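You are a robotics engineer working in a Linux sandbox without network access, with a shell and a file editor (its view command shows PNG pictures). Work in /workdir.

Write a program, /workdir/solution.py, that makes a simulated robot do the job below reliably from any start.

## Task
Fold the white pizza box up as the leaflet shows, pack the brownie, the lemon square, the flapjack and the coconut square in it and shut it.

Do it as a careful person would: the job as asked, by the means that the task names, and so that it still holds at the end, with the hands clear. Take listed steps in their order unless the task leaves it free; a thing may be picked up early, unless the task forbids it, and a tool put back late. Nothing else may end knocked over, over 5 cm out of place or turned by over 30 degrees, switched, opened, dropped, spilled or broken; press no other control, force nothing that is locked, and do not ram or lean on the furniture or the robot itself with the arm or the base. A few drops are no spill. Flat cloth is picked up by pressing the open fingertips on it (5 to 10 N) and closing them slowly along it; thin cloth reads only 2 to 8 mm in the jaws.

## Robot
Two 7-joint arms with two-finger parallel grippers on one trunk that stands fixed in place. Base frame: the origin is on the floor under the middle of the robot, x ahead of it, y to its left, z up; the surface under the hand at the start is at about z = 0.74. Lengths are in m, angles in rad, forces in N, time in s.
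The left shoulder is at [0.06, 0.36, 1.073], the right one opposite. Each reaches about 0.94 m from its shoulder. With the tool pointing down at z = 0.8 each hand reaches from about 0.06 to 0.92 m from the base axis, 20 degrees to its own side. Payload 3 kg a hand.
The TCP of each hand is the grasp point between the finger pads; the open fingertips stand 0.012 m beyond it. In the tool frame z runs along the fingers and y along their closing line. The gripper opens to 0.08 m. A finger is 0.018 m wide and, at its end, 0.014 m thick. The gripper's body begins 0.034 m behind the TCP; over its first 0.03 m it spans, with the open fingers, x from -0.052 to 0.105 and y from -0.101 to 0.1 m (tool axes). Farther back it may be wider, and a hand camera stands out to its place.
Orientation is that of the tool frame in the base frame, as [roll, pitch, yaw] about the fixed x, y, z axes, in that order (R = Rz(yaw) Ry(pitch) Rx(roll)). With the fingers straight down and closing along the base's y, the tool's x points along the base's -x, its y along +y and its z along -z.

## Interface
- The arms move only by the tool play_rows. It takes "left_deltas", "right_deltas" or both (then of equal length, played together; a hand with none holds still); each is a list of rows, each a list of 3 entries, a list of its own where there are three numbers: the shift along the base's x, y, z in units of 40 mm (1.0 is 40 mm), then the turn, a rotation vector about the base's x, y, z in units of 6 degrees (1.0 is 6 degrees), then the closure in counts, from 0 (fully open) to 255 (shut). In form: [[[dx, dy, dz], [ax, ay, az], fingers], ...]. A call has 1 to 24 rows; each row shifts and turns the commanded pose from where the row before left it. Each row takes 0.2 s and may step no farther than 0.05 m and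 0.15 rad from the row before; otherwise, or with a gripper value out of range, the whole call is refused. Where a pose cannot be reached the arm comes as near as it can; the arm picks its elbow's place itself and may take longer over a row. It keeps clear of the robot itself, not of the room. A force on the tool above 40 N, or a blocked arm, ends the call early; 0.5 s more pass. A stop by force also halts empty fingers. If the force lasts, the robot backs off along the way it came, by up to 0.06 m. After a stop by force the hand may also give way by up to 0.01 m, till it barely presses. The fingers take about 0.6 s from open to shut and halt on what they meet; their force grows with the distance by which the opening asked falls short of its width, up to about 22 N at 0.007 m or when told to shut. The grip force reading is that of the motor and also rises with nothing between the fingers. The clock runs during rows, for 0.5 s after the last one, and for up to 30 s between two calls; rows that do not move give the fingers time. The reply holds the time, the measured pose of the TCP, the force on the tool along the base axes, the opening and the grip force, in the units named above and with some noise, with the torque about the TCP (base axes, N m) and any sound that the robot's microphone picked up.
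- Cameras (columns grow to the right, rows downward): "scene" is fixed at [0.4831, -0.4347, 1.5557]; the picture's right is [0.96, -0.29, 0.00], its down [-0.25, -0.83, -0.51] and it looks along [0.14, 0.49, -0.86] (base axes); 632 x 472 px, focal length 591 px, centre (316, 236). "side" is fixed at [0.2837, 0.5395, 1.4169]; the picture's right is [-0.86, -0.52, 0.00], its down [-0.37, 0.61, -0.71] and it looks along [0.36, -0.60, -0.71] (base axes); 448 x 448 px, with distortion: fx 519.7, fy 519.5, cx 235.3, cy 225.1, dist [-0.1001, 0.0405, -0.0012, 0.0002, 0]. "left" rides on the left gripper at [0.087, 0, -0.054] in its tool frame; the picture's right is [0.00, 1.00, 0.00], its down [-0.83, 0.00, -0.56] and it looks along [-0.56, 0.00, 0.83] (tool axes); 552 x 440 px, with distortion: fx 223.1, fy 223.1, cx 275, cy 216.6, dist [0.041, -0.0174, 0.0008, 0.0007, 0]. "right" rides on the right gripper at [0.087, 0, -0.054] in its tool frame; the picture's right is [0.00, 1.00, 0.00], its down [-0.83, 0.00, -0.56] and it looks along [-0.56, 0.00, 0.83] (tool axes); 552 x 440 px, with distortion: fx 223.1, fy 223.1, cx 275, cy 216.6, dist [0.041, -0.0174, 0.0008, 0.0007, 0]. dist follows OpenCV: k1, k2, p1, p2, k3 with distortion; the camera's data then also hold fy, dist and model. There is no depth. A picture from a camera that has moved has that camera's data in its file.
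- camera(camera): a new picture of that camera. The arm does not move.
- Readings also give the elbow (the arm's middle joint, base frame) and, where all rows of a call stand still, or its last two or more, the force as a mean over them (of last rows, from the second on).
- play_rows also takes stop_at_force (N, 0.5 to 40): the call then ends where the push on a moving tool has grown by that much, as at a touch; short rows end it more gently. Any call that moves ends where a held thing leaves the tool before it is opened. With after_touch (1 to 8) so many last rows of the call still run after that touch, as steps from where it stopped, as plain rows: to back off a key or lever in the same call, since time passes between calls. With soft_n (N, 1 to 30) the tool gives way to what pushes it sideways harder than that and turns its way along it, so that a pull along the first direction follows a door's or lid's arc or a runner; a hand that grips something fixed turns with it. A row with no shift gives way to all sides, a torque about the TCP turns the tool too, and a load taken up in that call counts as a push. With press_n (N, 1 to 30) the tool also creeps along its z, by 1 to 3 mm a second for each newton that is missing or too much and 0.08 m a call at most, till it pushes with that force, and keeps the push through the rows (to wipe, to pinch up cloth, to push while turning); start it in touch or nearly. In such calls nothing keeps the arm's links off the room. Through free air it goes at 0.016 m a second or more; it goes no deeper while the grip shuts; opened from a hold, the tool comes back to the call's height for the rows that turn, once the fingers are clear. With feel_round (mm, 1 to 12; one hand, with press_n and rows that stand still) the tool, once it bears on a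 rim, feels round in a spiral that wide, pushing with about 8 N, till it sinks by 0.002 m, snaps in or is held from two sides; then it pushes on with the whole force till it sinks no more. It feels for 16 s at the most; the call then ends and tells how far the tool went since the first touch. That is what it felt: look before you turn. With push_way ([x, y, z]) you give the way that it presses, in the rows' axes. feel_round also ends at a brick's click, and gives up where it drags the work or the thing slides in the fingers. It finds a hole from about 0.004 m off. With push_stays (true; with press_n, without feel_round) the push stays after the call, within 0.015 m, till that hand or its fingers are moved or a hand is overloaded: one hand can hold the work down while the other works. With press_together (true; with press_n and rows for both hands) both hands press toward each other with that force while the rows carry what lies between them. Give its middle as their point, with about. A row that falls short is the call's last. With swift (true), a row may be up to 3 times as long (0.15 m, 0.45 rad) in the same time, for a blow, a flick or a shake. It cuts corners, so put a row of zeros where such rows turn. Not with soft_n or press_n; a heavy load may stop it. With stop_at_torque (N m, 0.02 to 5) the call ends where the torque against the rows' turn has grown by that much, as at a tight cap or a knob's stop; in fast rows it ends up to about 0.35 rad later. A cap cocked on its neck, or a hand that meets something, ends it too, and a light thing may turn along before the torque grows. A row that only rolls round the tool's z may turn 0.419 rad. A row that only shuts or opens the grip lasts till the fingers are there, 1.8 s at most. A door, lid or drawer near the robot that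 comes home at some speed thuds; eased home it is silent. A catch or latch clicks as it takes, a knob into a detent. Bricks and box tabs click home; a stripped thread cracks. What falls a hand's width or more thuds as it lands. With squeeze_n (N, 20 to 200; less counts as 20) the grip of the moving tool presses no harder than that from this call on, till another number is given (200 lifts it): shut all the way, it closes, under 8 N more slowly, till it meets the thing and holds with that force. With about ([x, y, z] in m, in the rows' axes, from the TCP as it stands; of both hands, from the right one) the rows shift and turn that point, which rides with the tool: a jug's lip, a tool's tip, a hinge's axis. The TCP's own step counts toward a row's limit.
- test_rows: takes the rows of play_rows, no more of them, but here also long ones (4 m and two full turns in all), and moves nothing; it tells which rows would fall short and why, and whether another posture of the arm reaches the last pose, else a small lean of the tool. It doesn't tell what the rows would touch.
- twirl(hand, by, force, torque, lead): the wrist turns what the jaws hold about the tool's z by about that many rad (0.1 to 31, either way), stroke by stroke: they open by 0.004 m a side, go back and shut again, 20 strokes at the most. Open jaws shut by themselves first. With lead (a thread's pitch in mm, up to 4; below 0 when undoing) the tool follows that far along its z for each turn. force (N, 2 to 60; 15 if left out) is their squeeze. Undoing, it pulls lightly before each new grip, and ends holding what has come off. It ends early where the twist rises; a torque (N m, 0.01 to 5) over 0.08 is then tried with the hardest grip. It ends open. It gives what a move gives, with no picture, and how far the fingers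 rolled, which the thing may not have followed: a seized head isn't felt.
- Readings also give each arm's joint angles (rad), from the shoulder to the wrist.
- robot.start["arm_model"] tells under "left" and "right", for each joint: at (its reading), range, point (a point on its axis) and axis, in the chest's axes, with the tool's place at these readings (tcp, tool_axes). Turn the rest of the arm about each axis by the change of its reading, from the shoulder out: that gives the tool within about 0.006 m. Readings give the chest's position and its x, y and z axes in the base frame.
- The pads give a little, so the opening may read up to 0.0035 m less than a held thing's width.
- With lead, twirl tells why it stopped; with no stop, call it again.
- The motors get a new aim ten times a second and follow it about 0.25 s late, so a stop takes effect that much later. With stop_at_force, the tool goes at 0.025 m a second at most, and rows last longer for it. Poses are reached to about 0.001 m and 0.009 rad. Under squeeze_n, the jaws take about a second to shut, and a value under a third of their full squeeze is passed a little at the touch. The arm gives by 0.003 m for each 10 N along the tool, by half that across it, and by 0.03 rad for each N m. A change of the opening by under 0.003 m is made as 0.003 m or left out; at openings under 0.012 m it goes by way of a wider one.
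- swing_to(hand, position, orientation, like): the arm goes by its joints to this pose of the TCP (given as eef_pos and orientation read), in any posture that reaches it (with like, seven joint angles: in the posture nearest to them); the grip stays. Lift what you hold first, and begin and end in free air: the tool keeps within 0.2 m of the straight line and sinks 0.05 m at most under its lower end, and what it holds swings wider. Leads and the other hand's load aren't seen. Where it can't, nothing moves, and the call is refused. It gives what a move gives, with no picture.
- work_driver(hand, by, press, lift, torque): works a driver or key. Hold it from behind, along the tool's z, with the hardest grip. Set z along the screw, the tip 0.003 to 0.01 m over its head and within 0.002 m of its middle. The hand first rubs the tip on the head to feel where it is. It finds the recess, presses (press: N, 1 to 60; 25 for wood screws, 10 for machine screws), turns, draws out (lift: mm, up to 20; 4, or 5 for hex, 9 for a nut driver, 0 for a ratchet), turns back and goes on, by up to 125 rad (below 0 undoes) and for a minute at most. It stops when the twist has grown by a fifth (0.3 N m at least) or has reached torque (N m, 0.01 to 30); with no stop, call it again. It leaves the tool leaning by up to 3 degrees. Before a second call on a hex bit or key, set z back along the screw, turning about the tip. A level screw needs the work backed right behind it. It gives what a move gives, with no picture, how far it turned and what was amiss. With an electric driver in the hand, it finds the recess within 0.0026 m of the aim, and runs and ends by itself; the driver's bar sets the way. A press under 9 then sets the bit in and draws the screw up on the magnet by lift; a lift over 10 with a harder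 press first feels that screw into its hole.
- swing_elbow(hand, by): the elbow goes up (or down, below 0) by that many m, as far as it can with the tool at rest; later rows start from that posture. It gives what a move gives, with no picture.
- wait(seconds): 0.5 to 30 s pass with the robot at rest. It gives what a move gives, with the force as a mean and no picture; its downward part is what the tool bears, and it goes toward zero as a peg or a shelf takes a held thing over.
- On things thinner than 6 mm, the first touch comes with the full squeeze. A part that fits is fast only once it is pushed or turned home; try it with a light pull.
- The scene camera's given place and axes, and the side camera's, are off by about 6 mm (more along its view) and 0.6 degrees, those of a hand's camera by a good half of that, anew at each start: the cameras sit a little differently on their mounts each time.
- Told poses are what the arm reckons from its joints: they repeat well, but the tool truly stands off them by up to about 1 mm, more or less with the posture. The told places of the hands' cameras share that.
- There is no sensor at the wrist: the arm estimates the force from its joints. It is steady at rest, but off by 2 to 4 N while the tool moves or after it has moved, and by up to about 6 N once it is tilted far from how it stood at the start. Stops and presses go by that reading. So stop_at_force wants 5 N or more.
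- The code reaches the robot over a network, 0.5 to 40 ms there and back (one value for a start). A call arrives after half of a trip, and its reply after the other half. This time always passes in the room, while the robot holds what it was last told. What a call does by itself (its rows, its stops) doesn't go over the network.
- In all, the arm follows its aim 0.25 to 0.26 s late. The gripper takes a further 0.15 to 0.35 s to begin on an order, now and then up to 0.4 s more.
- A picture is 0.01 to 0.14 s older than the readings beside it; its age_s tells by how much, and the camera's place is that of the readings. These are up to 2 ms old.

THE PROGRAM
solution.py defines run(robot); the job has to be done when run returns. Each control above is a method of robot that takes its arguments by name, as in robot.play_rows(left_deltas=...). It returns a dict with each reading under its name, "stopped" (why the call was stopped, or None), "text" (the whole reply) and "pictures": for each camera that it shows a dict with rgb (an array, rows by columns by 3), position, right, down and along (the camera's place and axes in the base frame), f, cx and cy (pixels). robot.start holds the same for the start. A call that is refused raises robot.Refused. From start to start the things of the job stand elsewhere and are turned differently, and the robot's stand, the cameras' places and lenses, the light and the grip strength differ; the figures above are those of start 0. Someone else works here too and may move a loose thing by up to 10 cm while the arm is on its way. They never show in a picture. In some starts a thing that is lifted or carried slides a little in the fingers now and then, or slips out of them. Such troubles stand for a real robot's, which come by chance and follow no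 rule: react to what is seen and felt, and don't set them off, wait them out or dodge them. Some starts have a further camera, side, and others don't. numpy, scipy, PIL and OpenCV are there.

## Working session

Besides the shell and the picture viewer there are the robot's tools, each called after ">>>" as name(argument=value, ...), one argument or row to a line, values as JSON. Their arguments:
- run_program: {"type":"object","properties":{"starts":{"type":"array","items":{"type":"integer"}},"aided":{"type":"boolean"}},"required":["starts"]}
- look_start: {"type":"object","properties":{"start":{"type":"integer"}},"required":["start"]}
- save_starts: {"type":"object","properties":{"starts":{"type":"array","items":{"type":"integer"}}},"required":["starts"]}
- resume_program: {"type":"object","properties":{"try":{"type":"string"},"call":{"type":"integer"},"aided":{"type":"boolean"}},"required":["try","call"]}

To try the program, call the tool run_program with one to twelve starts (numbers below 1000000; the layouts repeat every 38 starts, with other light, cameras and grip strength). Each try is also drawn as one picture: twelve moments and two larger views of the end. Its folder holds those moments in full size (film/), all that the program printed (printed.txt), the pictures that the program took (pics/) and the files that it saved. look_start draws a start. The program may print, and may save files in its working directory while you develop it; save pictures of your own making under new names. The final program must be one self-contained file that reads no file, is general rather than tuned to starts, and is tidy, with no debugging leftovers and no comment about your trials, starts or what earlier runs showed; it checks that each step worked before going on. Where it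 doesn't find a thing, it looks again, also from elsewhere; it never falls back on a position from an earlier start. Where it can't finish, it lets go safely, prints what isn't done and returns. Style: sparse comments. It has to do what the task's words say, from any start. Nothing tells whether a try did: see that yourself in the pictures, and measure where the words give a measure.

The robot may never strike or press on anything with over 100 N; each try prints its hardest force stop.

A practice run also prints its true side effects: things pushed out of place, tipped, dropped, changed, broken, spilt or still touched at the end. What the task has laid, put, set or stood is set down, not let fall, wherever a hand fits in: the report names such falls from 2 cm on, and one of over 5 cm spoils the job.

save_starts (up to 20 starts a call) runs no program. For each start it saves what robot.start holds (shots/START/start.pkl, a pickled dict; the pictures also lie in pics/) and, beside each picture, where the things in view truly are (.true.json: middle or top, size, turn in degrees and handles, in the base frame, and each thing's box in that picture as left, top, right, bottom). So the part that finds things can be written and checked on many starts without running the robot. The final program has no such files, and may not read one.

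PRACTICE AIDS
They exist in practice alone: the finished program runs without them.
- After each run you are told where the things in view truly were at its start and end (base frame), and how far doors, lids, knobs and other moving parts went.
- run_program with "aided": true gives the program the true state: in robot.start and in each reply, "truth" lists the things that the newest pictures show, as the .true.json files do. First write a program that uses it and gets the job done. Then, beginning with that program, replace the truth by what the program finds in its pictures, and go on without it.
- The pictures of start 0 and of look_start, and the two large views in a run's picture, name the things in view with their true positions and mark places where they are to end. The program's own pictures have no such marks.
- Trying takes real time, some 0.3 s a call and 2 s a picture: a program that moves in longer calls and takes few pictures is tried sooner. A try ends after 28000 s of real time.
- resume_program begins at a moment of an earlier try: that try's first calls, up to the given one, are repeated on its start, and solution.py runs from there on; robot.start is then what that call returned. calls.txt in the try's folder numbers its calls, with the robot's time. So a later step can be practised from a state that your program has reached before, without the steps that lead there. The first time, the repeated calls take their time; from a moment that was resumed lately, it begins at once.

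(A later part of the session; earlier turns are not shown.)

```bash
cd /workdir; cat src/core.py
```

```text
import contextlib
import itertools
import re

import cv2
import numpy as np
from scipy import ndimage, optimize
from scipy.spatial.transform import Rotation

# The work frame has its origin on the table under the middle of the box's floor,
# X away from the robot, Y toward the box's front wall and Z up.
EX, EY, EZ = np.eye(3)
CARD = 0.003
TIP = 0.012
FINGER = 0.014
GIVE, DRIFT = 0.00055, 0.00016
SHOULDERS = {'left': np.array([0.06, 0.36, 1.073]), 'right': np.array([0.06, -0.36, 1.073])}
FRONT, BACK = 'front hand', 'back hand'
SHUT, OPEN = 255, 0
ROWS = 24


class Trouble(Exception):
    """A step that could not be done."""


def vec(*values):
    return np.array(values, float)


def cos(degrees):
    return np.cos(np.radians(degrees))


def sin(degrees):
    return np.sin(np.radians(degrees))


def turn(axis, degrees):
    return Rotation.from_rotvec(np.asarray(axis) * np.radians(degrees)).as_matrix()


def counts(opening):
    return int(np.clip(round(255 * (1 - opening / 0.08)), 0, 255))


def posture(camera, toward=EX, lean=0.0):
    """Fingers down, hand camera on the side `camera`, wrist leaning `toward`."""
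    upright = np.column_stack([camera, np.cross(-EZ, camera), -EZ])
    return turn(np.cross(EZ, toward), lean) @ upright


def arm_of(hand, mirrored):
    return 'left' if (hand == FRONT) != mirrored else 'right'


def outer_side(hand):
    return EY if hand == FRONT else -EY


def heading(hand, axes):
    """How far a hand is turned from having its camera on the near side; a wrist turns farther outward than inward."""
    side = outer_side(hand)[1]
    return side * ((side * np.degrees(np.arctan2(-axes[0, 1], axes[1, 1])) + 230) % 360 - 230)


def arm_pose(model, joints):
    """The TCP, the tool's axes and the axis of the elbow at these joint angles, in the chest's frame."""
    spin, shift, axes = np.eye(3), np.zeros(3), []
    for point, axis, change in zip(np.array(model['point']), np.array(model['axis']), joints - model['at']):
        own = Rotation.from_rotvec(axis * change).as_matrix()
        spin, shift = spin @ own, shift + spin @ (point - own @ point)
        axes.append(spin @ axis)
    return shift + spin @ model['tcp'], spin @ model['tool_axes'], axes[3]


def swivelled(model, joints, tilt):
    """The joint angles that keep the tool's pose and tilt the axis of the elbow by this angle."""
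    tcp, axes, _ = arm_pose(model, joints)

    def misses(angles):
        new_tcp, new_axes, elbow = arm_pose(model, angles)
        return np.concatenate([3 * (new_tcp - tcp), (new_axes - axes).ravel(), [elbow[2] - sin(tilt)]])

    return optimize.least_squares(misses, [-0.9, 0.5, 1.3, 1.9, -0.4, 1.1, 0.0], bounds=np.transpose(model['range'])).x


def stop_row(stopped):
    row = re.search(r'row (\d+)', stopped or '')
    return max(int(row.group(1)), 1) if row else ROWS


class Hands:
    """Moves the midpoint between the fingertips, in the work frame."""

    def __init__(self, robot):
        self.robot = robot
        self.reply = robot.start
        self.aims = {arm: self.measured(arm) for arm in ('left', 'right')}
        self.grips = {arm: counts(self.reply[arm + '_opening']) for arm in self.aims}
        self.clicks, self.pressing = 0, {}
        self.set_frame(np.zeros(3), 0.0, False)

    def set_frame(self, origin, yaw, mirrored):
        self.origin, self.yaw, self.mirrored = np.array(origin, float), yaw, mirrored
        self.flip = np.diag([1.0, -1.0 if mirrored else 1.0, 1.0])
        self.axes = turn(EZ, yaw) @ self.flip
        self.arm = {hand: arm_of(hand, mirrored) for hand in (FRONT, BACK)}

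    def measured(self, arm):
        return (np.array(self.reply[arm + '_eef_pos']),
                Rotation.from_euler('xyz', self.reply[arm + '_orientation']).as_matrix())

    def to_work(self, tcp, axes):
        return self.axes.T @ (tcp + TIP * axes[:, 2] - self.origin), self.axes.T @ axes @ self.flip

    def to_base(self, tip, axes):
        axes = self.axes @ axes @ self.flip
        return self.origin + self.axes @ tip - TIP * axes[:, 2], axes

    def aim(self, hand):
        return self.to_work(*self.aims[self.arm[hand]])

    def at(self, hand):
        return self.to_work(*self.measured(self.arm[hand]))

    def force(self, hand):
        return self.axes.T @ np.array(self.reply[self.arm[hand] + '_force'])

    def read(self, hand, what):
        return self.reply[self.arm[hand] + '_' + what]

    def track(self, hand, points, step, swing=8.0):
        """Base-frame (tcp, axes, grip) for each row through points of (tip[, axes[, grip]])."""
        tip, axes = self.aim(hand)
        grip, rows = self.grips[self.arm[hand]], []
        for point in points:
            new_tip, new_axes, new_grip = (*point, None, None)[:3]
            new_axes = axes if new_axes is None else new_axes
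            grip = grip if new_grip is None else new_grip
            yaw = heading(hand, new_axes) - heading(hand, axes)
            tilt = Rotation.from_matrix(turn(EZ, -yaw) @ new_axes @ axes.T).as_rotvec(degrees=True)
            angle = np.linalg.norm(tilt + yaw * EZ)
            count = max(1, int(np.ceil(max(np.linalg.norm(new_tip - tip) / step, angle / swing) - 1e-6)))
            for part in np.arange(1, count + 1) / count:
                between = turn(EZ, yaw * part) @ turn(tilt, part) @ axes
                rows.append((*self.to_base(tip + (new_tip - tip) * part, between), grip))
            tip, axes = new_tip, new_axes
        return rows

    def deltas(self, arm, rows):
        tcp, axes = self.aims[arm]
        out = []
        for new_tcp, new_axes, grip in rows:
            spin = Rotation.from_matrix(new_axes @ axes.T).as_rotvec(degrees=True)
            out.append([((new_tcp - tcp) / 0.04).tolist(), (spin / 6).tolist(), int(grip)])
            tcp, axes = new_tcp, new_axes
        return out

    def play(self, paths, step=0.045, free=False, carrying=False, **options):
        """Plays a path for each hand; tells whether a touch ended it."""
        tracks = {self.arm[hand]: self.track(hand, points, step) for hand, points in paths.items()}
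        length = max(map(len, tracks.values()))
        for rows in tracks.values():
            rows += rows[-1:] * (length - len(rows))
        first, leaving = 0, [self.pressing.pop(hand) for hand in paths if hand in self.pressing]
        while first < length:
            parts = {arm: rows[first:first + ROWS] for arm, rows in tracks.items()}
            self.reply = self.robot.play_rows(
                **{arm + '_deltas': self.deltas(arm, rows) for arm, rows in parts.items()}, **options)
            stopped = self.reply['stopped']
            self.clicks += (self.reply.get('heard') or '').count('click')
            for arm, rows in parts.items():
                self.update_aim(arm, rows, stopped, free)
            self.log(paths)
            short = re.search(r'.*out of reach\D*(\d*).*', self.reply['text'])
            if short:
                self.aims.update({arm: self.measured(arm) for arm in parts})
                if not re.search(r'short by 0\.0(0[0-3])? m and 0\.0([0-3]\d*)? rad', short.group()):
                    raise Trouble(short.group())
            if not stopped:
                first += int(short.group(1)) if short else ROWS
            elif 'as was asked' in stopped:
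                return True
            elif 'left the tool' in stopped and not carrying:
                first += stop_row(stopped)
            else:
                pressing, self.pressing = self.pressing, {}
                self.aims = {arm: self.measured(arm) for arm in self.aims}
                if not leaving or first + stop_row(stopped) > 4:
                    raise Trouble(stopped)
                # The jolt as a pressing hand comes off can stop both arms.
                for hand, force in pressing.items():
                    self.press(hand, force)
                return self.play(paths, step, free, carrying, **options)
        return False

    def update_aim(self, arm, rows, stopped, free):
        tcp, axes = self.measured(arm)
        goal, goal_axes, self.grips[arm] = rows[:stop_row(stopped)][-1]
        if stopped and 'as was asked' in stopped:
            way = goal - self.aims[arm][0]
            self.aims[arm] = goal + way * ((tcp - goal) @ way) / max(way @ way, 1e-12), goal_axes
        elif stopped or np.linalg.norm(tcp - goal) > 0.02:
            self.aims[arm] = tcp, axes
        elif free:
            # In free air the reading corrects what stops have left of error in the aim.
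            share = 1.0 if np.linalg.norm(tcp - goal) > 0.0012 else 0.5
            slip = Rotation.from_matrix(axes @ goal_axes.T).as_rotvec()
            self.aims[arm] = goal + share * (tcp - goal), Rotation.from_rotvec(slip / 2).as_matrix() @ goal_axes
        else:
            self.aims[arm] = goal, goal_axes

    def log(self, paths):
        pass

    def follow(self, hand, points, **options):
        return self.play({hand: points}, **options)

    def shift(self, hand, by, grip=None, **options):
        return self.follow(hand, [(self.aim(hand)[0] + by, None, grip)], **options)

    def touch(self, hand, by, force=5.0, step=0.002):
        return self.shift(hand, by, step=max(step, np.linalg.norm(by) / 23), stop_at_force=force)

    def drift(self, hand):
        """A pressing arm slides away from its shoulder; this shift, for each newton, takes that back."""
        outward = (self.aims[self.arm[hand]][0] - SHOULDERS[self.arm[hand]]) * vec(1, 1, 0)
        return -DRIFT * self.axes.T @ outward / np.linalg.norm(outward)

    def press(self, hand, force):
        """Presses down, and goes on pressing till the hand is moved."""
        arm, height = self.arm[hand], self.at(hand)[0][2]
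        back = max(force - self.force(hand)[2], 0) * self.drift(hand)
        self.follow(hand, [(self.aim(hand)[0] + part * back,) for part in (0.4, 0.8, 1.0)],
                    press_n=force, push_way=[0, 0, -1], push_stays=True)
        self.aims[arm][0][2] = self.measured(arm)[0][2] - GIVE * force
        if self.force(hand)[2] < force / 2 or self.at(hand)[0][2] < height - 0.009:
            raise Trouble(f'the {hand} finds nothing firm to press on')
        self.pressing[hand] = force

    def route(self, hand, tip, axes, grip=None, height=0.085):
        """Up, across at `height`, and down to the pose."""
        here = self.aim(hand)[0]
        points = [(vec(*here[:2], height),)] if here[2] < height - 0.003 else []
        points.append((vec(*tip[:2], max(height, tip[2])), axes, grip))
        return points + ([(tip,)] if tip[2] < height else [])

    def travel(self, goals, height=0.085):
        """Takes each hand through free air to its goal of (tip, axes[, grip])."""
        routes = {hand: self.route(hand, *goal, height=height) for hand, goal in goals.items()}
        for hand, other in itertools.permutations(goals, 2):
            # A hand that is where the other one is bound for leaves first.
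            now, then = (np.linalg.norm((tip - goals[other][0])[:2]) for tip in (self.aim(hand)[0], goals[hand][0]))
            if len(routes) > 1 and now < min(then - 0.03, 0.2):
                self.follow(hand, routes.pop(hand), free=True)
        self.play(routes, free=True)
        for limit in (0.0012, 0.004):
            off = {hand: [goal] for hand, goal in goals.items()
                   if np.linalg.norm(self.at(hand)[0] - goal[0]) > limit}
            if off and limit > 0.002:
                raise Trouble(f'the {next(iter(off))} does not reach its place')
            if off:
                self.play(off, free=True)

    def withdraw(self, height=0.1):
        """Lets go of the card and takes the hands straight up."""
        for hand in (BACK, FRONT) * 2:
            (tip, axes), opening = self.at(hand), self.read(hand, 'opening')
            if tip[2] < height - 0.02:
                self.aims[self.arm[hand]] = self.measured(self.arm[hand])
                grip = counts(opening + 0.02) if 0.001 < opening < 0.012 else None
                with contextlib.suppress(Trouble):
                    self.follow(hand, [(tip, axes, grip), (vec(*tip[:2], height),)], step=0.012, free=True)

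    def reaches(self, hand, poses):
        rows = self.deltas(self.arm[hand], self.track(hand, poses, 0.5, 40.0))
        return 'fall short' not in self.robot.test_rows(**{self.arm[hand] + '_deltas': rows})['text']

    def spread_elbow(self, hand, tilt):
        """Swings the elbow outward by this angle, so that the forearm leaves the other arm room."""
        arm = self.arm[hand]
        model, outward = self.robot.start['arm_model'][arm], 1 if arm == 'right' else -1
        for extra in (0, 7, -5):
            joints = np.array(self.read(hand, 'joint angles'))
            if abs(outward * arm_pose(model, joints)[2][2] - sin(tilt)) < sin(9) and joints[1] > 0:
                return
            with contextlib.suppress(self.robot.Refused):
                self.reply = self.robot.swing_to(hand=arm, position=list(self.read(hand, 'eef_pos')),
                                                 orientation=list(self.read(hand, 'orientation')),
                                                 like=swivelled(model, joints, outward * (tilt + extra)).tolist())
                self.aims[arm] = self.measured(arm)

    def wait(self, seconds):
        self.reply = self.robot.wait(seconds=seconds)
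```

```bash
cd /workdir; cat src/plan.py; cat src/job.py
```

```text
BODY = np.array([(x, y, -0.046) for x in (-0.03, 0.03) for y in (-0.1, -0.05, 0.05, 0.1)]
                + [(x, y, z) for x, z in ((-0.052, -0.058), (0.07, -0.054), (0.105, -0.054), (0.117, -0.073))
                   for y in (-0.04, 0, 0.04)])


def hand_points(tip, axes, grip=OPEN):
    half = 0.04 * (1 - grip / 255)
    fingers = [(x, side * (half + out), z) for x in (-0.009, 0.009) for side in (-1, 1)
               for out, z in ((0, 0), (FINGER, 0), (0.026, -0.025))]
    return tip + np.vstack([fingers, BODY]) @ axes.T


def shoulder_distance(point):
    return min(np.linalg.norm((point - shoulder)[:2]) for shoulder in SHOULDERS.values())


def spare_reach(arm, tips, way):
    """How much farther the arm could stretch with its fingers pointing along `way`."""
    wrists = tips - 0.222 * way - SHOULDERS[arm]
    along = wrists @ way
    return 0.715 - np.hypot(along, np.linalg.norm(wrists - along[..., None] * way, axis=-1) - 0.088)


class Stage:
    """What a part of the job needs: room for the hands' outermost poses, and table under the spots that bear on it."""

    def __init__(self, poses, spots, before_cakes=None):
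        self.poses, self.spots, self.before_cakes = poses, np.array([(x, y, 0) for x, y in spots]), before_cakes
        points = np.vstack([hand_points(*pose) for _, pose in poses])
        self.low, self.high = points[points[:, 2] < 0.038], points[points[:, 2] < 0.14]

    def margins(self, room, box, spots, yaw):
        """The least margin that is left with the box at each of these spots."""
        axes = frame((0, 0, yaw), box.mirrored)[0]

        def least(field, points):
            cells = np.round((spots[:, None] + (points @ axes.T)[:, :2] - GRID[0, 0]) / STEP).astype(int)
            return field[tuple(np.moveaxis(np.clip(cells, 0, np.array(field.shape) - 1), 2, 0))].min(1)

        origins = np.column_stack([spots, np.full(len(spots), TABLE)])
        reaches = [spare_reach(arm_of(hand, box.mirrored), origins + axes @ tip, axes @ posture[:, 2]) - 0.007
                   for hand, (tip, posture, *_) in self.poses]
        if self.before_cakes:
            reaches += [np.maximum((foot - origins) @ axes[:, 0] - self.before_cakes, 0.805 - shoulder_distance(foot))
                        for foot, _ in room.cakes.values()]
        return np.min([least(room.to_any, np.vstack([self.low, box.outline()])) - 0.004, least(room.to_tall, self.high) - 0.004,
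                       least(room.to_edge, self.spots), *reaches], 0)


def best_place(room, box, stage, following):
    """Where the box should lie for a stage, and the margin there."""
    spots = GRID[85:170:1, 140:305:2].reshape(-1, 2)
    best = -np.inf, None, None
    for yaw in range(-8, 9, 4):
        margins = np.minimum(stage.margins(room, box, spots, yaw), 0.02)
        likely = margins > margins.max() - 0.008
        scores = margins[likely] - 0.00025 * abs(yaw) - 0.01 * np.linalg.norm(spots[likely] - box.place[:2], axis=1)
        scores -= 0.03 * np.maximum(np.abs(spots[likely, 1]) - 0.04, 0)
        if following:
            scores += 0.1 * np.clip(following.margins(room, box, spots[likely], yaw), -0.03, 0.014)
        index = scores.argmax()
        best = max(best, (scores[index], margins[likely][index], vec(*spots[likely][index], yaw)), key=lambda entry: entry[0])
    return best[2], best[1]


def way_to(room, box, goal, handle):
    """The places by which the box is slid to its goal, bent round what stands in the way."""
    def way(bend, hurry):
        parts = np.linspace(0, 1, 4 + int(max(np.linalg.norm(goal[:2] - box.place[:2]) / 0.012, abs(goal[2] - box.place[2]) / 2.5)))
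        return [box.place + (goal - box.place) * vec(part, part, part ** hurry) + 4 * part * (1 - part) * vec(*bend, 0)
                for part in parts[1:]]

    def score(option):
        margins = [handle.margins(room, box, place[None, :2], place[2])[0] for place in way(*option)]
        return np.mean(np.minimum(np.array(margins) - 0.008, 0) ** 3) * 1e5 - 0.01 * np.hypot(*option[0]) - 1e-4 * (option[1] != 1)

    return way(*max((((x, y), hurry) for x in (0, -0.015, -0.03, -0.05) for y in (0, -0.02, 0.02) for hurry in (1, 0.5, 2)), key=score))


def slide(hands, box, way, handle):
    """Takes the box by an ear or a wall and slides it through these places."""
    hand, (tip, axes, grip) = handle.poses[0]
    hands.travel({hand: (tip, axes, grip)}, height=0.1)
    take_card(hands, {hand: (tip, axes)})
    turns = [hands.axes.T @ frame(place, box.mirrored)[0] for place in way]
    path = [(box.to_work(box.to_base(tip, place)), spin @ axes) for place, spin in zip(way, turns)]
    hands.follow(hand, path + [(*path[-1], grip)])
    box.place = way[-1]


FLOOR_SPOTS = [(x, y) for x in (-0.085, 0.085) for y in (-0.09, 0.09)]
EAR_HANDLE = Stage([(BACK, (vec(-0.104, -0.083, 0.03), posture(-EX), counts(0.04)))], [(0.0, -0.07)])
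WALL_HANDLE = Stage([(FRONT, (vec(-0.0822, -0.02, 0.03), posture(EY), counts(0.03)))], [(0.0, -0.07)])
TRAY = Stage([item for side in (-1, 1) for end in (-1, 1) for item in ear_poses(side, end).items()]
             + [(FRONT, side_pose(FRONT, side, 0, 0.007)) for side in (-1, 1)] + [(BACK, side_pose(BACK, 1, 40, 0.007))]
             + [(FRONT, before_edge(INNER_WALL)), (FRONT, ROLL_START)],
             FLOOR_SPOTS + [(-0.095, -0.205), (-0.095, 0.128), (0, 0.2)])
NEAR_RIM = Stage([item for name in ('near wing', 'flap') for item in (*bend_poses(name).items(), (FRONT, swung(name, SWING)))],
                 [(-0.105, -0.25), (-0.08, -0.09), (-0.08, 0.09), (-0.04, -0.325)])
FAR_RIM = Stage([*bend_poses('far wing').items(), (FRONT, swung('far wing', SWING)), (FRONT, LID_HOLDER),
                 *[(BACK, rim_pose(name, 17, 0.014)) for name in RIMS]], [(-0.05, -0.18), (-0.05, 0.09), (-0.05, -0.3)])
PACKING = Stage([(BACK, under_lid(7, 0.245)), (BACK, astride(22)), (FRONT, before(0.0836, 0.053, 40)), (FRONT, before(0.15, 0.09, 8)),
                 (FRONT, (vec(0.11, 0.052, 0.028), posture(EY, EY, 15), counts(0.04)))],
                [(-0.06, -0.3), (-0.06, 0.09), (0.085, 0.09), (0.085, -0.09)], 0.24)


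TRIES = 4
EARS = {'near back ear': (-1, -1), 'far back ear': (1, -1), 'near front ear': (-1, 1), 'far front ear': (1, 1)}
LATCHED = {'near side': 88.7, 'far side': 88.7, 'front': 89.5, 'top': 79.5, 'inner': 99.5, 'near front ear': 89.7, 'far front ear': 89.7}
ROLLS = [{'front': front, 'top': 0.45 * fold, 'inner': 0.55 * fold} for front in range(0, 100, 10) for fold in range(0, 190, 15)]
LIDS = [{'back': back, 'lid': lid} for back in range(4, 90, 6) for lid in range(1, 95, 6) if back >= lid - 6]
LOOKOUTS = {FRONT: (vec(-0.02, 0.09, 0.17), posture(-EX), OPEN), BACK: (vec(-0.02, -0.19, 0.17), posture(-EX), OPEN)}
OVERLOOKS = {FRONT: (vec(-0.06, 0.11, 0.27), posture(-EX), OPEN), BACK: (vec(-0.06, -0.17, 0.27), posture(-EX), OPEN)}
ENDWAYS = {FRONT: (vec(0, 0.10, 0.17), posture(EY), OPEN), BACK: (vec(0, -0.21, 0.17), posture(-EY), OPEN)}


def any_angle(name):
    return [{name: angle} for angle in range(0, 130, 3)]


class Job:
    def __init__(self, robot):
        self.robot, self.hands, self.box, self.room = robot, Hands(robot), Box(), Room()
        self.unpacked = list(CAKE_COLOURS)

    def view(self, hand):
        arm = self.hands.arm[hand]
        view = View(self.robot.camera(camera=arm)['pictures'][arm], arm, self.box.mounts[arm], self.hands.read(hand, 'opening'))
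        if arm in self.box.whites:
            view.set_white(self.box.whites[arm])
        return view

    def views_from(self, poses, elbows=None):
        with contextlib.suppress(Trouble):
            self.hands.travel(poses, height=min(0.27, *(pose[0][2] for pose in poses.values())))
            for hand in poses if elbows else ():
                self.hands.spread_elbow(hand, elbows)
        return [self.view(hand) for hand in poses]

    def aloft(self, hand):
        """A pose high over the table and out of the other hand's way."""
        tcp = SHOULDERS[self.hands.arm[hand]] * vec(0, 0.8, 0) + vec(0.60, 0, TABLE + 0.41)
        return (*self.hands.to_work(tcp, posture(-EX, EX, 4)), OPEN)

    def survey(self):
        return self.views_from({hand: self.aloft(hand) for hand in (FRONT, BACK)}, 14)

    def adopt(self):
        self.hands.set_frame(self.box.to_base(np.zeros(3)), self.box.place[2], self.box.mirrored)

    def find_blank(self):
        """Finds the flat box, and with it the cameras' true places on the hands."""
        for _ in range(TRIES):
            self.adopt()
            views = self.survey()
            self.box.search(views, range(-90, 90, 3), (False, True))
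            self.box.learn_white(views)
            self.box.refine(views, 8)
            self.adopt()
            views += self.views_from(ENDWAYS) + self.views_from(LOOKOUTS, 22)
            self.box.learn_white(views)
            share = [self.box.refine(views, reach, True) for reach in (14, 6, 3)][-1]
            self.adopt()
            if share > 0.75:
                return share
            self.box = Box()
        raise Trouble('the flat box was not found')

    def look(self, *choices, poses=LOOKOUTS):
        """Measures where the box lies; each of `choices` lists the ways in which some of its panels may stand."""
        for _ in range(TRIES):
            views = self.views_from(poses, 22)
            self.box.refine(views, 12)
            for options in choices:
                self.box.scan(views, options)
            share = [self.box.refine(views, reach) for reach in (6, 3)][-1]
            if share > 0.6:
                self.adopt()
                return share
            note(self.hands, 'LOST', share)
            views = self.survey()
            self.box.search(views, self.hands.yaw + np.arange(-45, 46, 3), [self.box.mirrored])
            self.box.refine(views, 8)
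            self.adopt()
        raise Trouble('the box is out of sight')

    def attempt(self, action, *arguments):
        """Does a step; if it goes wrong, the hands let go and the pictures have to tell what came of it."""
        try:
            action(self.hands, *arguments)
        except Trouble as trouble:
            note(self.hands, 'TROUBLE', action.__name__, trouble)
            self.hands.withdraw()
            return False
        return True

    def tries(self, what, done, count=TRIES):
        """Counts the tries at a step till it is done."""
        for number in range(count):
            if done():
                return
            yield number
        if not done():
            raise Trouble(what)

    def make_room(self, stage, following, handle):
        """Slides the box to where the stage can be done, unless it lies there."""
        box, room = self.box, self.room
        for ample, askew in ((0.012, 5), (0.005, 10), (0.002, 10), (0, 10)):
            views = self.survey()
            room.find_cakes(views, self.unpacked)
            room.chart(views, box)
            goal, best = best_place(room, box, stage, following)
            margin = stage.margins(room, box, box.place[None, :2], box.place[2])[0]
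            note(self.hands, 'room', box.place * vec(1e3, 1e3, 1), goal * vec(1e3, 1e3, 1), vec(margin, best) * 1000, len(room.cakes))
            if margin > min(best - 0.005, ample) and abs(box.place[2] - goal[2]) < askew:
                return
            self.attempt(slide, box, way_to(room, box, goal, handle), handle)
            self.adopt()
            self.look()

    def fold_ear(self, name, compact=False):
        angles = self.box.angles
        for _ in self.tries(f'the {name} does not stay up', lambda: angles[name] > 78):
            self.attempt(fold_ear, *EARS[name], compact, angles[name])
            angles[name] = 92
            self.look(any_angle(name))

    def make_tray(self):
        angles = self.box.angles

        def rolled():
            return min(angles['near side'], angles['far side'], angles['front']) > 78 and angles['top'] + angles['inner'] > 150

        for number in self.tries('the front wall does not stay rolled in', lambda: rolled() and self.hands.clicks >= 2):
            if rolled():
                self.attempt(latch_again)
            else:
                self.attempt(make_tray, angles['front'] + angles['top'] + angles['inner'] > 14)
            angles.update(LATCHED)
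            if self.hands.clicks >= 2:
                self.box.fixed = set(LATCHED)
                self.look()
            else:
                self.look(any_angle('near side'), any_angle('far side'), ROLLS, any_angle('near side'), any_angle('far side'))

    def bend_rim(self, name):
        angles = self.box.angles
        for _ in self.tries(f'the {name} does not bend', lambda: angles[name] > 10):
            self.attempt(bend_rim, name)
            angles[name] = 17
            self.look(any_angle(name))

    def fold_rim(self, name):
        angles, (top, least) = self.box.angles, (108, 50) if name == 'flap' else (165, 84)
        for _ in self.tries(f'the {name} does not stay up', lambda: angles[name] > least):
            self.attempt(fold_rim, name, top)
            angles[name] = least + 9
            self.look(any_angle(name))

    def cake(self, name):
        """A cake's foot and yaw in the work frame."""
        foot, yaw = self.room.cakes[name]
        way = self.hands.axes.T @ turn(EZ, yaw) @ EX
        return self.box.to_work(foot), np.degrees(np.arctan2(way[1], way[0]))

    def find_cake(self, name):
        """Looks for a cake from high up, then from lower down over one spot after another."""
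        spots = [(0.66, 0.12), (0.66, -0.12), (0.5, 0.12), (0.5, -0.12), (0.64, 0.3), (0.64, -0.3)]
        self.room.find_cakes(self.survey(), [name])
        for x, y in spots:
            if name in self.room.cakes:
                return
            hand = next(self.turns_at(vec(x, y, TABLE)))
            self.room.find_cakes(self.views_from({hand: (*self.hands.to_work(vec(x, y, TABLE + 0.2), posture(-EX)), OPEN)}), [name])
        if name not in self.room.cakes:
            raise Trouble(f'the {name} was not found')

    def turns_at(self, point):
        """Each hand in turn, the nearer to a point first, once the other one is out of its way."""
        order = sorted((FRONT, BACK), key=lambda hand: np.linalg.norm(point - SHOULDERS[self.hands.arm[hand]]))
        for hand, other in (order, order[::-1]):
            if np.linalg.norm(self.hands.at(other)[0] - parked(self.hands, other)[0]) > 0.01:
                self.hands.travel({other: parked(self.hands, other)}, height=0.17)
            yield hand

    def choose_grip(self, name, others, place):
        for hand in self.turns_at(self.room.cakes[name][0]):
            with contextlib.suppress(Trouble):
                return plan_grip(self.hands, hand, *self.cake(name), others, place)
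        raise Trouble(f'the {name} is out of reach')

    def sight(self, hand, name, earlier=None):
        """Measures a cake anew, with an earlier outline of it if that agrees; returns its outline."""
        foot, _ = self.room.cakes.pop(name)
        found = sightings(self.view(hand), name, CARD if in_box(self.box.to_work(foot)) else foot[2] - TABLE)
        if not found:
            raise Trouble(f'the {name} is not where it was')
        misfit, *self.room.cakes[name], outline = found[0]
        if earlier:
            both, foot, yaw = fit_cake([outline, earlier], 0.006)
            if both < misfit + 0.0008:
                self.room.cakes[name] = vec(*foot[:2], np.clip(foot[2] - 0.001, TABLE, TABLE + 0.010)), yaw
            note(self.hands, 'pair', both * 1000, (foot[2] - TABLE) * 1000)
        self.check_cake(name, misfit)
        return outline

    def check_cake(self, name, misfit):
        pass

    def hover(self, name, place):
        """Brings a hand over a cake, and follows the cake till it is seen to lie right under the fingers."""
        hands, others = self.hands, [self.cake(other) for other in self.room.cakes if other != name]
        for _ in range(TRIES):
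            first = self.choose_grip(name, others, place)
            hand = first.hand
            hands.follow(hand, [(*pose, counts(first.opening)) for pose in first.approach()], free=True)
            outline = self.sight(hand, name)
            grip = second = plan_grip(hands, hand, *self.cake(name), others)
            if second.near(first, 0.03):
                hands.follow(hand, [(*second.pose(0.07), counts(second.opening)), second.pose(0.03)], free=True)
                if not in_box(second.foot):
                    self.sight(hand, name, outline)
                    grip = plan_grip(hands, hand, *self.cake(name), others)
                if grip.near(second, 0.012):
                    hands.follow(hand, [(*grip.pose(0.03), counts(grip.opening))], free=True)
                    return grip
                hands.follow(hand, [second.pose(0.11)])
        raise Trouble(f'the {name} does not keep still')

    def slide_of(self, grip, name, view):
        """How far the cake has slid in the fingers; None if it isn't seen between them."""
        tip, axes = self.hands.at(grip.hand)
        slide = slide_in_hand(view, name, self.box.to_base(grip.cake(tip, axes)), self.hands.axes @ axes)
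        note(self.hands, 'slide', None if slide is None else slide * 1000)
        self.check_cake(name, None)
        return slide

    def packed_cakes(self, but=None):
        return [self.cake(name) for name in self.room.cakes if name != but and in_box(self.cake(name)[0])]

    def move_cake(self, name):
        hands, place = self.hands, free_place(name, self.packed_cakes(name))
        if not place:
            raise Trouble(f'no room is left for the {name}')
        grip = self.hover(name, place)
        note(hands, 'grip', name, grip.hand, round(grip.yaw), grip.lean, np.array(place) * 1000)
        del self.room.cakes[name]
        try:
            take_cake(hands, grip)
            slide = self.slide_of(grip, name, self.view(grip.hand))
            if slide is None or abs(slide[0]) > 0.007 or slide[1] > 0.0045:
                raise Trouble(f'the {name} is not firmly in the hand')
            carry_cake(hands, grip, place)
            view = self.view(grip.hand)
            slide = self.slide_of(grip, name, view)
            if slide is not None:
                grip.allow_for(slide)
            if not self.box.still_there(view):
                put_cake_back(hands, grip, place)
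                raise Trouble('the box has been moved')
            set_cake_down(hands, grip, place)
        finally:
            let_cake_go(hands, grip.hand)
        foot = vec(*place[:2], CARD)
        self.room.cakes[name] = self.box.to_base(foot), 0.0
        with contextlib.suppress(Trouble):
            hands.follow(grip.hand, [overhead(foot, setting(grip, place, 0)[1])], free=True)
        self.sight(grip.hand, name)

    def pack(self, name):
        later = [other for other in self.unpacked if other != name]

        def packed():
            if name not in self.room.cakes:
                self.find_cake(name)
            return in_box(self.cake(name)[0]) and leave_room(later, self.packed_cakes())

        for _ in self.tries(f'the {name} is not in the box', packed, 2 * TRIES):
            try:
                self.move_cake(name)
            except Trouble as trouble:
                note(self.hands, 'TROUBLE', trouble)
                self.room.cakes.pop(name, None)
                self.hands.withdraw()
                self.look()
        self.unpacked.remove(name)

    def shut(self):
        angles, level = self.box.angles, False

        def lid():
            return angles['back'] + angles['lid']

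        self.look()
        for _ in self.tries('the lid does not stay raised', lambda: lid() > 30):
            self.attempt(raise_lid)
            angles.update(back=40, lid=1)
            self.look(LIDS, any_angle('flap'), poses=OVERLOOKS)
        for _ in self.tries('the lid does not stay shut', lambda: level and lid() > 172, TRIES + 1):
            if lid() > 150:
                level = self.attempt(pat_lid)
            else:
                self.attempt(shut_lid)
                angles.update(back=88, lid=91)
            self.look(LIDS, any_angle('flap'), poses=OVERLOOKS)

    def fold(self):
        self.find_blank()
        self.fold_ear('near back ear', True)
        self.make_room(TRAY, NEAR_RIM, EAR_HANDLE)
        for name in EARS:
            self.fold_ear(name)
        self.make_tray()
        self.make_room(NEAR_RIM, FAR_RIM, WALL_HANDLE)
        self.bend_rim('near wing')
        self.bend_rim('flap')
        self.make_room(FAR_RIM, PACKING, WALL_HANDLE)
        self.bend_rim('far wing')
        for name in ('flap', 'near wing', 'far wing'):
            self.fold_rim(name)
        self.make_room(PACKING, None, WALL_HANDLE)
        for name in PLACES:
            self.pack(name)
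        self.shut()
```

```bash
cd /workdir; cat src/pack.py
```

```text
# Each cake's place on the floor, and whether the jaws close across the box there.
PLACES = {'brownie': (0.010, -0.050, True), 'lemon square': (-0.046, -0.018, False),
          'flapjack': (-0.014, 0.042, True), 'coconut square': (0.046, 0.020, False)}
PINCH_HEIGHT, PAD_MIDDLE, CARRY_RISE = 0.0135, 0.0065, 0.066
AROUND, HOLDING, LOOSE = 0.063, 0.046, 0.055
RIM_POINTS = np.array([(x, y, 0) for x in np.linspace(-1, 1, 5) for y in np.linspace(-1, 1, 5)]) * CAKE / 2


def pinch(point, yaw, lean):
    """The pose that has the pads on `point`; at yaw 0 the camera is on the near side, and the hand leans to it."""
    axes = turn(EZ, yaw) @ posture(-EX, -EX, lean)
    return point + PAD_MIDDLE * axes[:, 2], axes


def overhead(foot, yaw):
    """The pose from which the camera sees a cake past the box's walls."""
    return pinch(foot + turn(EZ, yaw) @ vec(0.045, 0, 0.095), yaw, 0)


def parked(hands, hand):
    return hands.to_work(SHOULDERS[hands.arm[hand]] * vec(0, 1.4, 0) + vec(0.42, 0, TABLE + 0.3), posture(-EX))


def in_box(foot):
    return np.abs(foot[:2]).max() < 0.075


def on_cakes(points, cakes, margin):
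    return any((np.abs((points - foot) @ turn(EZ, yaw)) < vec(CAKE / 2, CAKE / 2, CAKE_HEIGHT) + margin).all(1).any()
               for foot, yaw in cakes)


def fits(tip, axes, opening, cakes):
    """Whether the hand, so far open, stays off the box's walls and these cakes."""
    fingers = tip + np.array([(x, side * (opening / 2 + out), z) for x in (-0.009, 0, 0.009) for side in (-1, 1) for out, z in
                              ((0, 0), (0.005, 0), (0.01, 0), (FINGER, 0), (0.019, -0.015), (0.026, -0.025))]) @ axes.T
    body = tip + BODY @ axes.T
    off_fingers, off_body = (np.abs(points[:, :2]).max(1) - 0.082 for points in (fingers, body))
    return not (on_cakes(fingers, cakes, 0.001) or (np.abs(off_fingers) < 0.004).any()
                or ((off_body < 0.01) & (body[:, 2] < 0.0535)).any())


def free_place(name, cakes):
    """The place nearest to a cake's own that these cakes leave free for it and the fingers, or None."""
    *own, own_way = PLACES[name]
    places = [(x, y, across) for x in np.arange(-0.05, 0.0501, 0.002) for y in np.arange(-0.052, 0.0481, 0.002)
              for across in (False, True)]
    for x, y, across in sorted(places, key=lambda place: np.hypot(*(vec(*place[:2]) - own)) + 0.03 * (place[2] != own_way)):
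        foot = vec(x, y, CARD)
        if not on_cakes(foot + RIM_POINTS, cakes, 0.005) and fits(*pinch(foot + PINCH_HEIGHT * EZ, 90 * across, 0), LOOSE, cakes):
            return x, y, across
    return None


def leave_room(names, cakes):
    """Whether these cakes in the box leave room for the named ones."""
    place = names and free_place(names[0], cakes)
    return not names or bool(place and leave_room(names[1:], cakes + [(vec(*place[:2], CARD), 0.0)]))


class Grip:
    """A way to take a cake: the hand's yaw and lean, and how far short of the cake's middle the pads lie."""

    def __init__(self, hand, foot, yaw, opening, turned, lean, short):
        self.hand, self.foot, self.opening, self.yaw, self.lean = hand, foot, opening, yaw + turned, lean
        self.sign, self.short, self.height = -1 if lean < 0 else 1, short, PINCH_HEIGHT
        self.point = foot + PINCH_HEIGHT * EZ - self.sign * short * turn(EZ, self.yaw) @ EX

    def pose(self, rise=0.0):
        return pinch(self.point + rise * EZ, self.yaw, self.lean)

    def near(self, other, distance):
        return np.linalg.norm(self.foot - other.foot) < distance and abs(self.yaw - other.yaw) < 15

    def approach(self):
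        """Poses that turn the hand high up and on the robot's side of the cake, and end where it sees the cake."""
        before = 0.1 if self.lean >= 0 else 0.19
        poses = [pinch(self.point - back * EX + 0.11 * EZ, self.yaw * part, self.lean * part)
                 for back, part in ((before, 0.5), (before, 1), (0.1 if self.lean >= 0 else 0.06, 1))]
        return poses + [overhead(self.foot, self.yaw)] * bool(in_box(self.foot))

    def cake(self, tip, axes):
        """The held cake's corners, with the hand at this pose."""
        first_tip, first_axes = self.pose()
        return tip + (self.foot + CAKE_POINTS @ turn(EZ, self.yaw).T - first_tip) @ first_axes @ axes.T

    def allow_for(self, slide):
        """Notes that the cake has slid so far along the tool's x and z."""
        shift = self.pose()[1][:, ::2] @ (slide - np.clip(slide, -0.0015, 0.0015))
        self.short += self.sign * shift @ turn(EZ, self.yaw) @ EX
        self.height -= min(shift[2], 0)


def plan_grip(hands, hand, foot, yaw, others, place=None):
    """The grip that reaches a cake with the least lean; given a place, the whole way there is tested."""
    yaw, roll = (yaw + 45) % 90 - 45, -outer_side(hand)[1]
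    ways = [(0, lean, short) for lean, short in ((0, 0), (5, 0), (10, 0), (14, 0.002), (18, 0.004), (22, 0.006), (25, 0.008),
                                                   (28, 0.010), (31, 0.012))]
    ways += [(180 * roll, -lean, short) for lean, short in ((20, 0.004), (26, 0.006), (32, 0.008), (38, 0.010), (44, 0.012))]
    upright = [(turned, 0, short) for short in (0, 0.008, -0.008, 0.014, -0.014) for turned in (0, 90 * roll, -90 * roll)]
    for opening in (AROUND, LOOSE):
        for way in upright if in_box(foot) else ways + upright:
            grip = Grip(hand, foot, yaw, opening, *way)
            poses = [(tip + 0.004 * EX, axes) for tip, axes in (grip.pose(0.07), grip.pose())]
            if place:
                poses = grip.approach() + poses + flight(grip, place)[::2]
            if fits(*grip.pose(), opening, others) and hands.reaches(hand, poses):
                return grip
    raise Trouble('a cake is out of reach')


def let_jaws_settle(hands, hand, count):
    """Waits for so many like readings: on a soft thing the jaws may hunt for their opening at first."""
    openings = [hands.read(hand, 'opening')]
    while len(openings) < count or (np.ptp(openings[-count:]) > 0.0008 and len(openings) < 10):
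        hands.wait(0.5)
        openings.append(hands.read(hand, 'opening'))


def take_cake(hands, grip):
    hands.follow(grip.hand, [grip.pose(rise) for rise in (0.015, 0.005, 0)], free=True)
    hands.follow(grip.hand, [(*grip.pose(), counts(HOLDING))])
    let_jaws_settle(hands, grip.hand, 3)
    hands.follow(grip.hand, [grip.pose(rise) for rise in (0.003, 0.012)])
    let_jaws_settle(hands, grip.hand, 2)


def setting(grip, place, angle):
    """The pose over a place while the cake, which hangs at `angle`, turns down about its low edge."""
    x, y, across = place
    yaw = -90 * outer_side(grip.hand)[1] * across
    reach = CAKE / 2 + grip.short
    slack = reach - reach * cos(angle) + grip.height * sin(angle)
    point = vec(x, y, CARD + reach * sin(angle) + grip.height * cos(angle))
    return point + grip.sign * (0.6 * slack - grip.short) * turn(EZ, yaw) @ EX, yaw


def flight(grip, place):
    """The poses that take a cake over the wall; a hand that reaches far turns only once it has come back a little."""
    end, yaw = setting(grip, place, abs(grip.lean))
    start = vec(*grip.point[:2], CARD + grip.height)
    parts = np.linspace(0, 1, 11)
    return [pinch(start + (end - start) * part + CARRY_RISE * EZ, grip.yaw + (yaw - grip.yaw) * turned, grip.lean * (1 - turned))
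            for part, turned in zip(parts, np.interp(parts, [0.4 if grip.lean < 0 else 0, 1], [0, 1]))]


def carry_cake(hands, grip, place):
    try:
        hands.follow(grip.hand, flight(grip, place), step=0.03, carrying=True)
    except Trouble as trouble:
        if 'left the tool' not in str(trouble):
            put_cake_back(hands, grip, place)
        raise


def ease_down(hands, hand, poses):
    """Lowers a cake slowly through these poses, or till it bears on something."""
    hands.follow(hand, [(poses[0][0] + rise * EZ, poses[0][1]) for rise in (0.04, 0.025, 0.018)], step=0.02)
    unloaded = hands.force(hand)[2]
    for _ in range(3):
        poses = [pose for pose in poses if pose[0][2] < hands.aim(hand)[0][2]]
        if not (poses and hands.follow(hand, poses, step=0.0015, stop_at_force=5)):
            break
        if hands.force(hand)[2] > unloaded + 3:
            break


def put_cake_back(hands, grip, place):
    path, here = flight(grip, place), hands.at(grip.hand)[0]
    hands.follow(grip.hand, path[np.argmin([np.linalg.norm(tip - here) for tip, _ in path])::-1], step=0.03, carrying=True)
    ease_down(hands, grip.hand, [grip.pose(grip.height - PINCH_HEIGHT + 0.002)])


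def set_cake_down(hands, grip, place):
    poses = [pinch(*setting(grip, place, angle), 0) for angle in np.linspace(abs(grip.lean), 0, 2 + int(abs(grip.lean) / 8))]
    hands.follow(grip.hand, [(poses[0][0] + CARRY_RISE * EZ, poses[0][1])], carrying=True)
    ease_down(hands, grip.hand, poses)


def let_cake_go(hands, hand):
    hands.shift(hand, np.zeros(3), counts(LOOSE))
    hands.follow(hand, [(vec(*hands.aim(hand)[0][:2], max(hands.aim(hand)[0][2], 0.075)),)], step=0.02, free=True)
```

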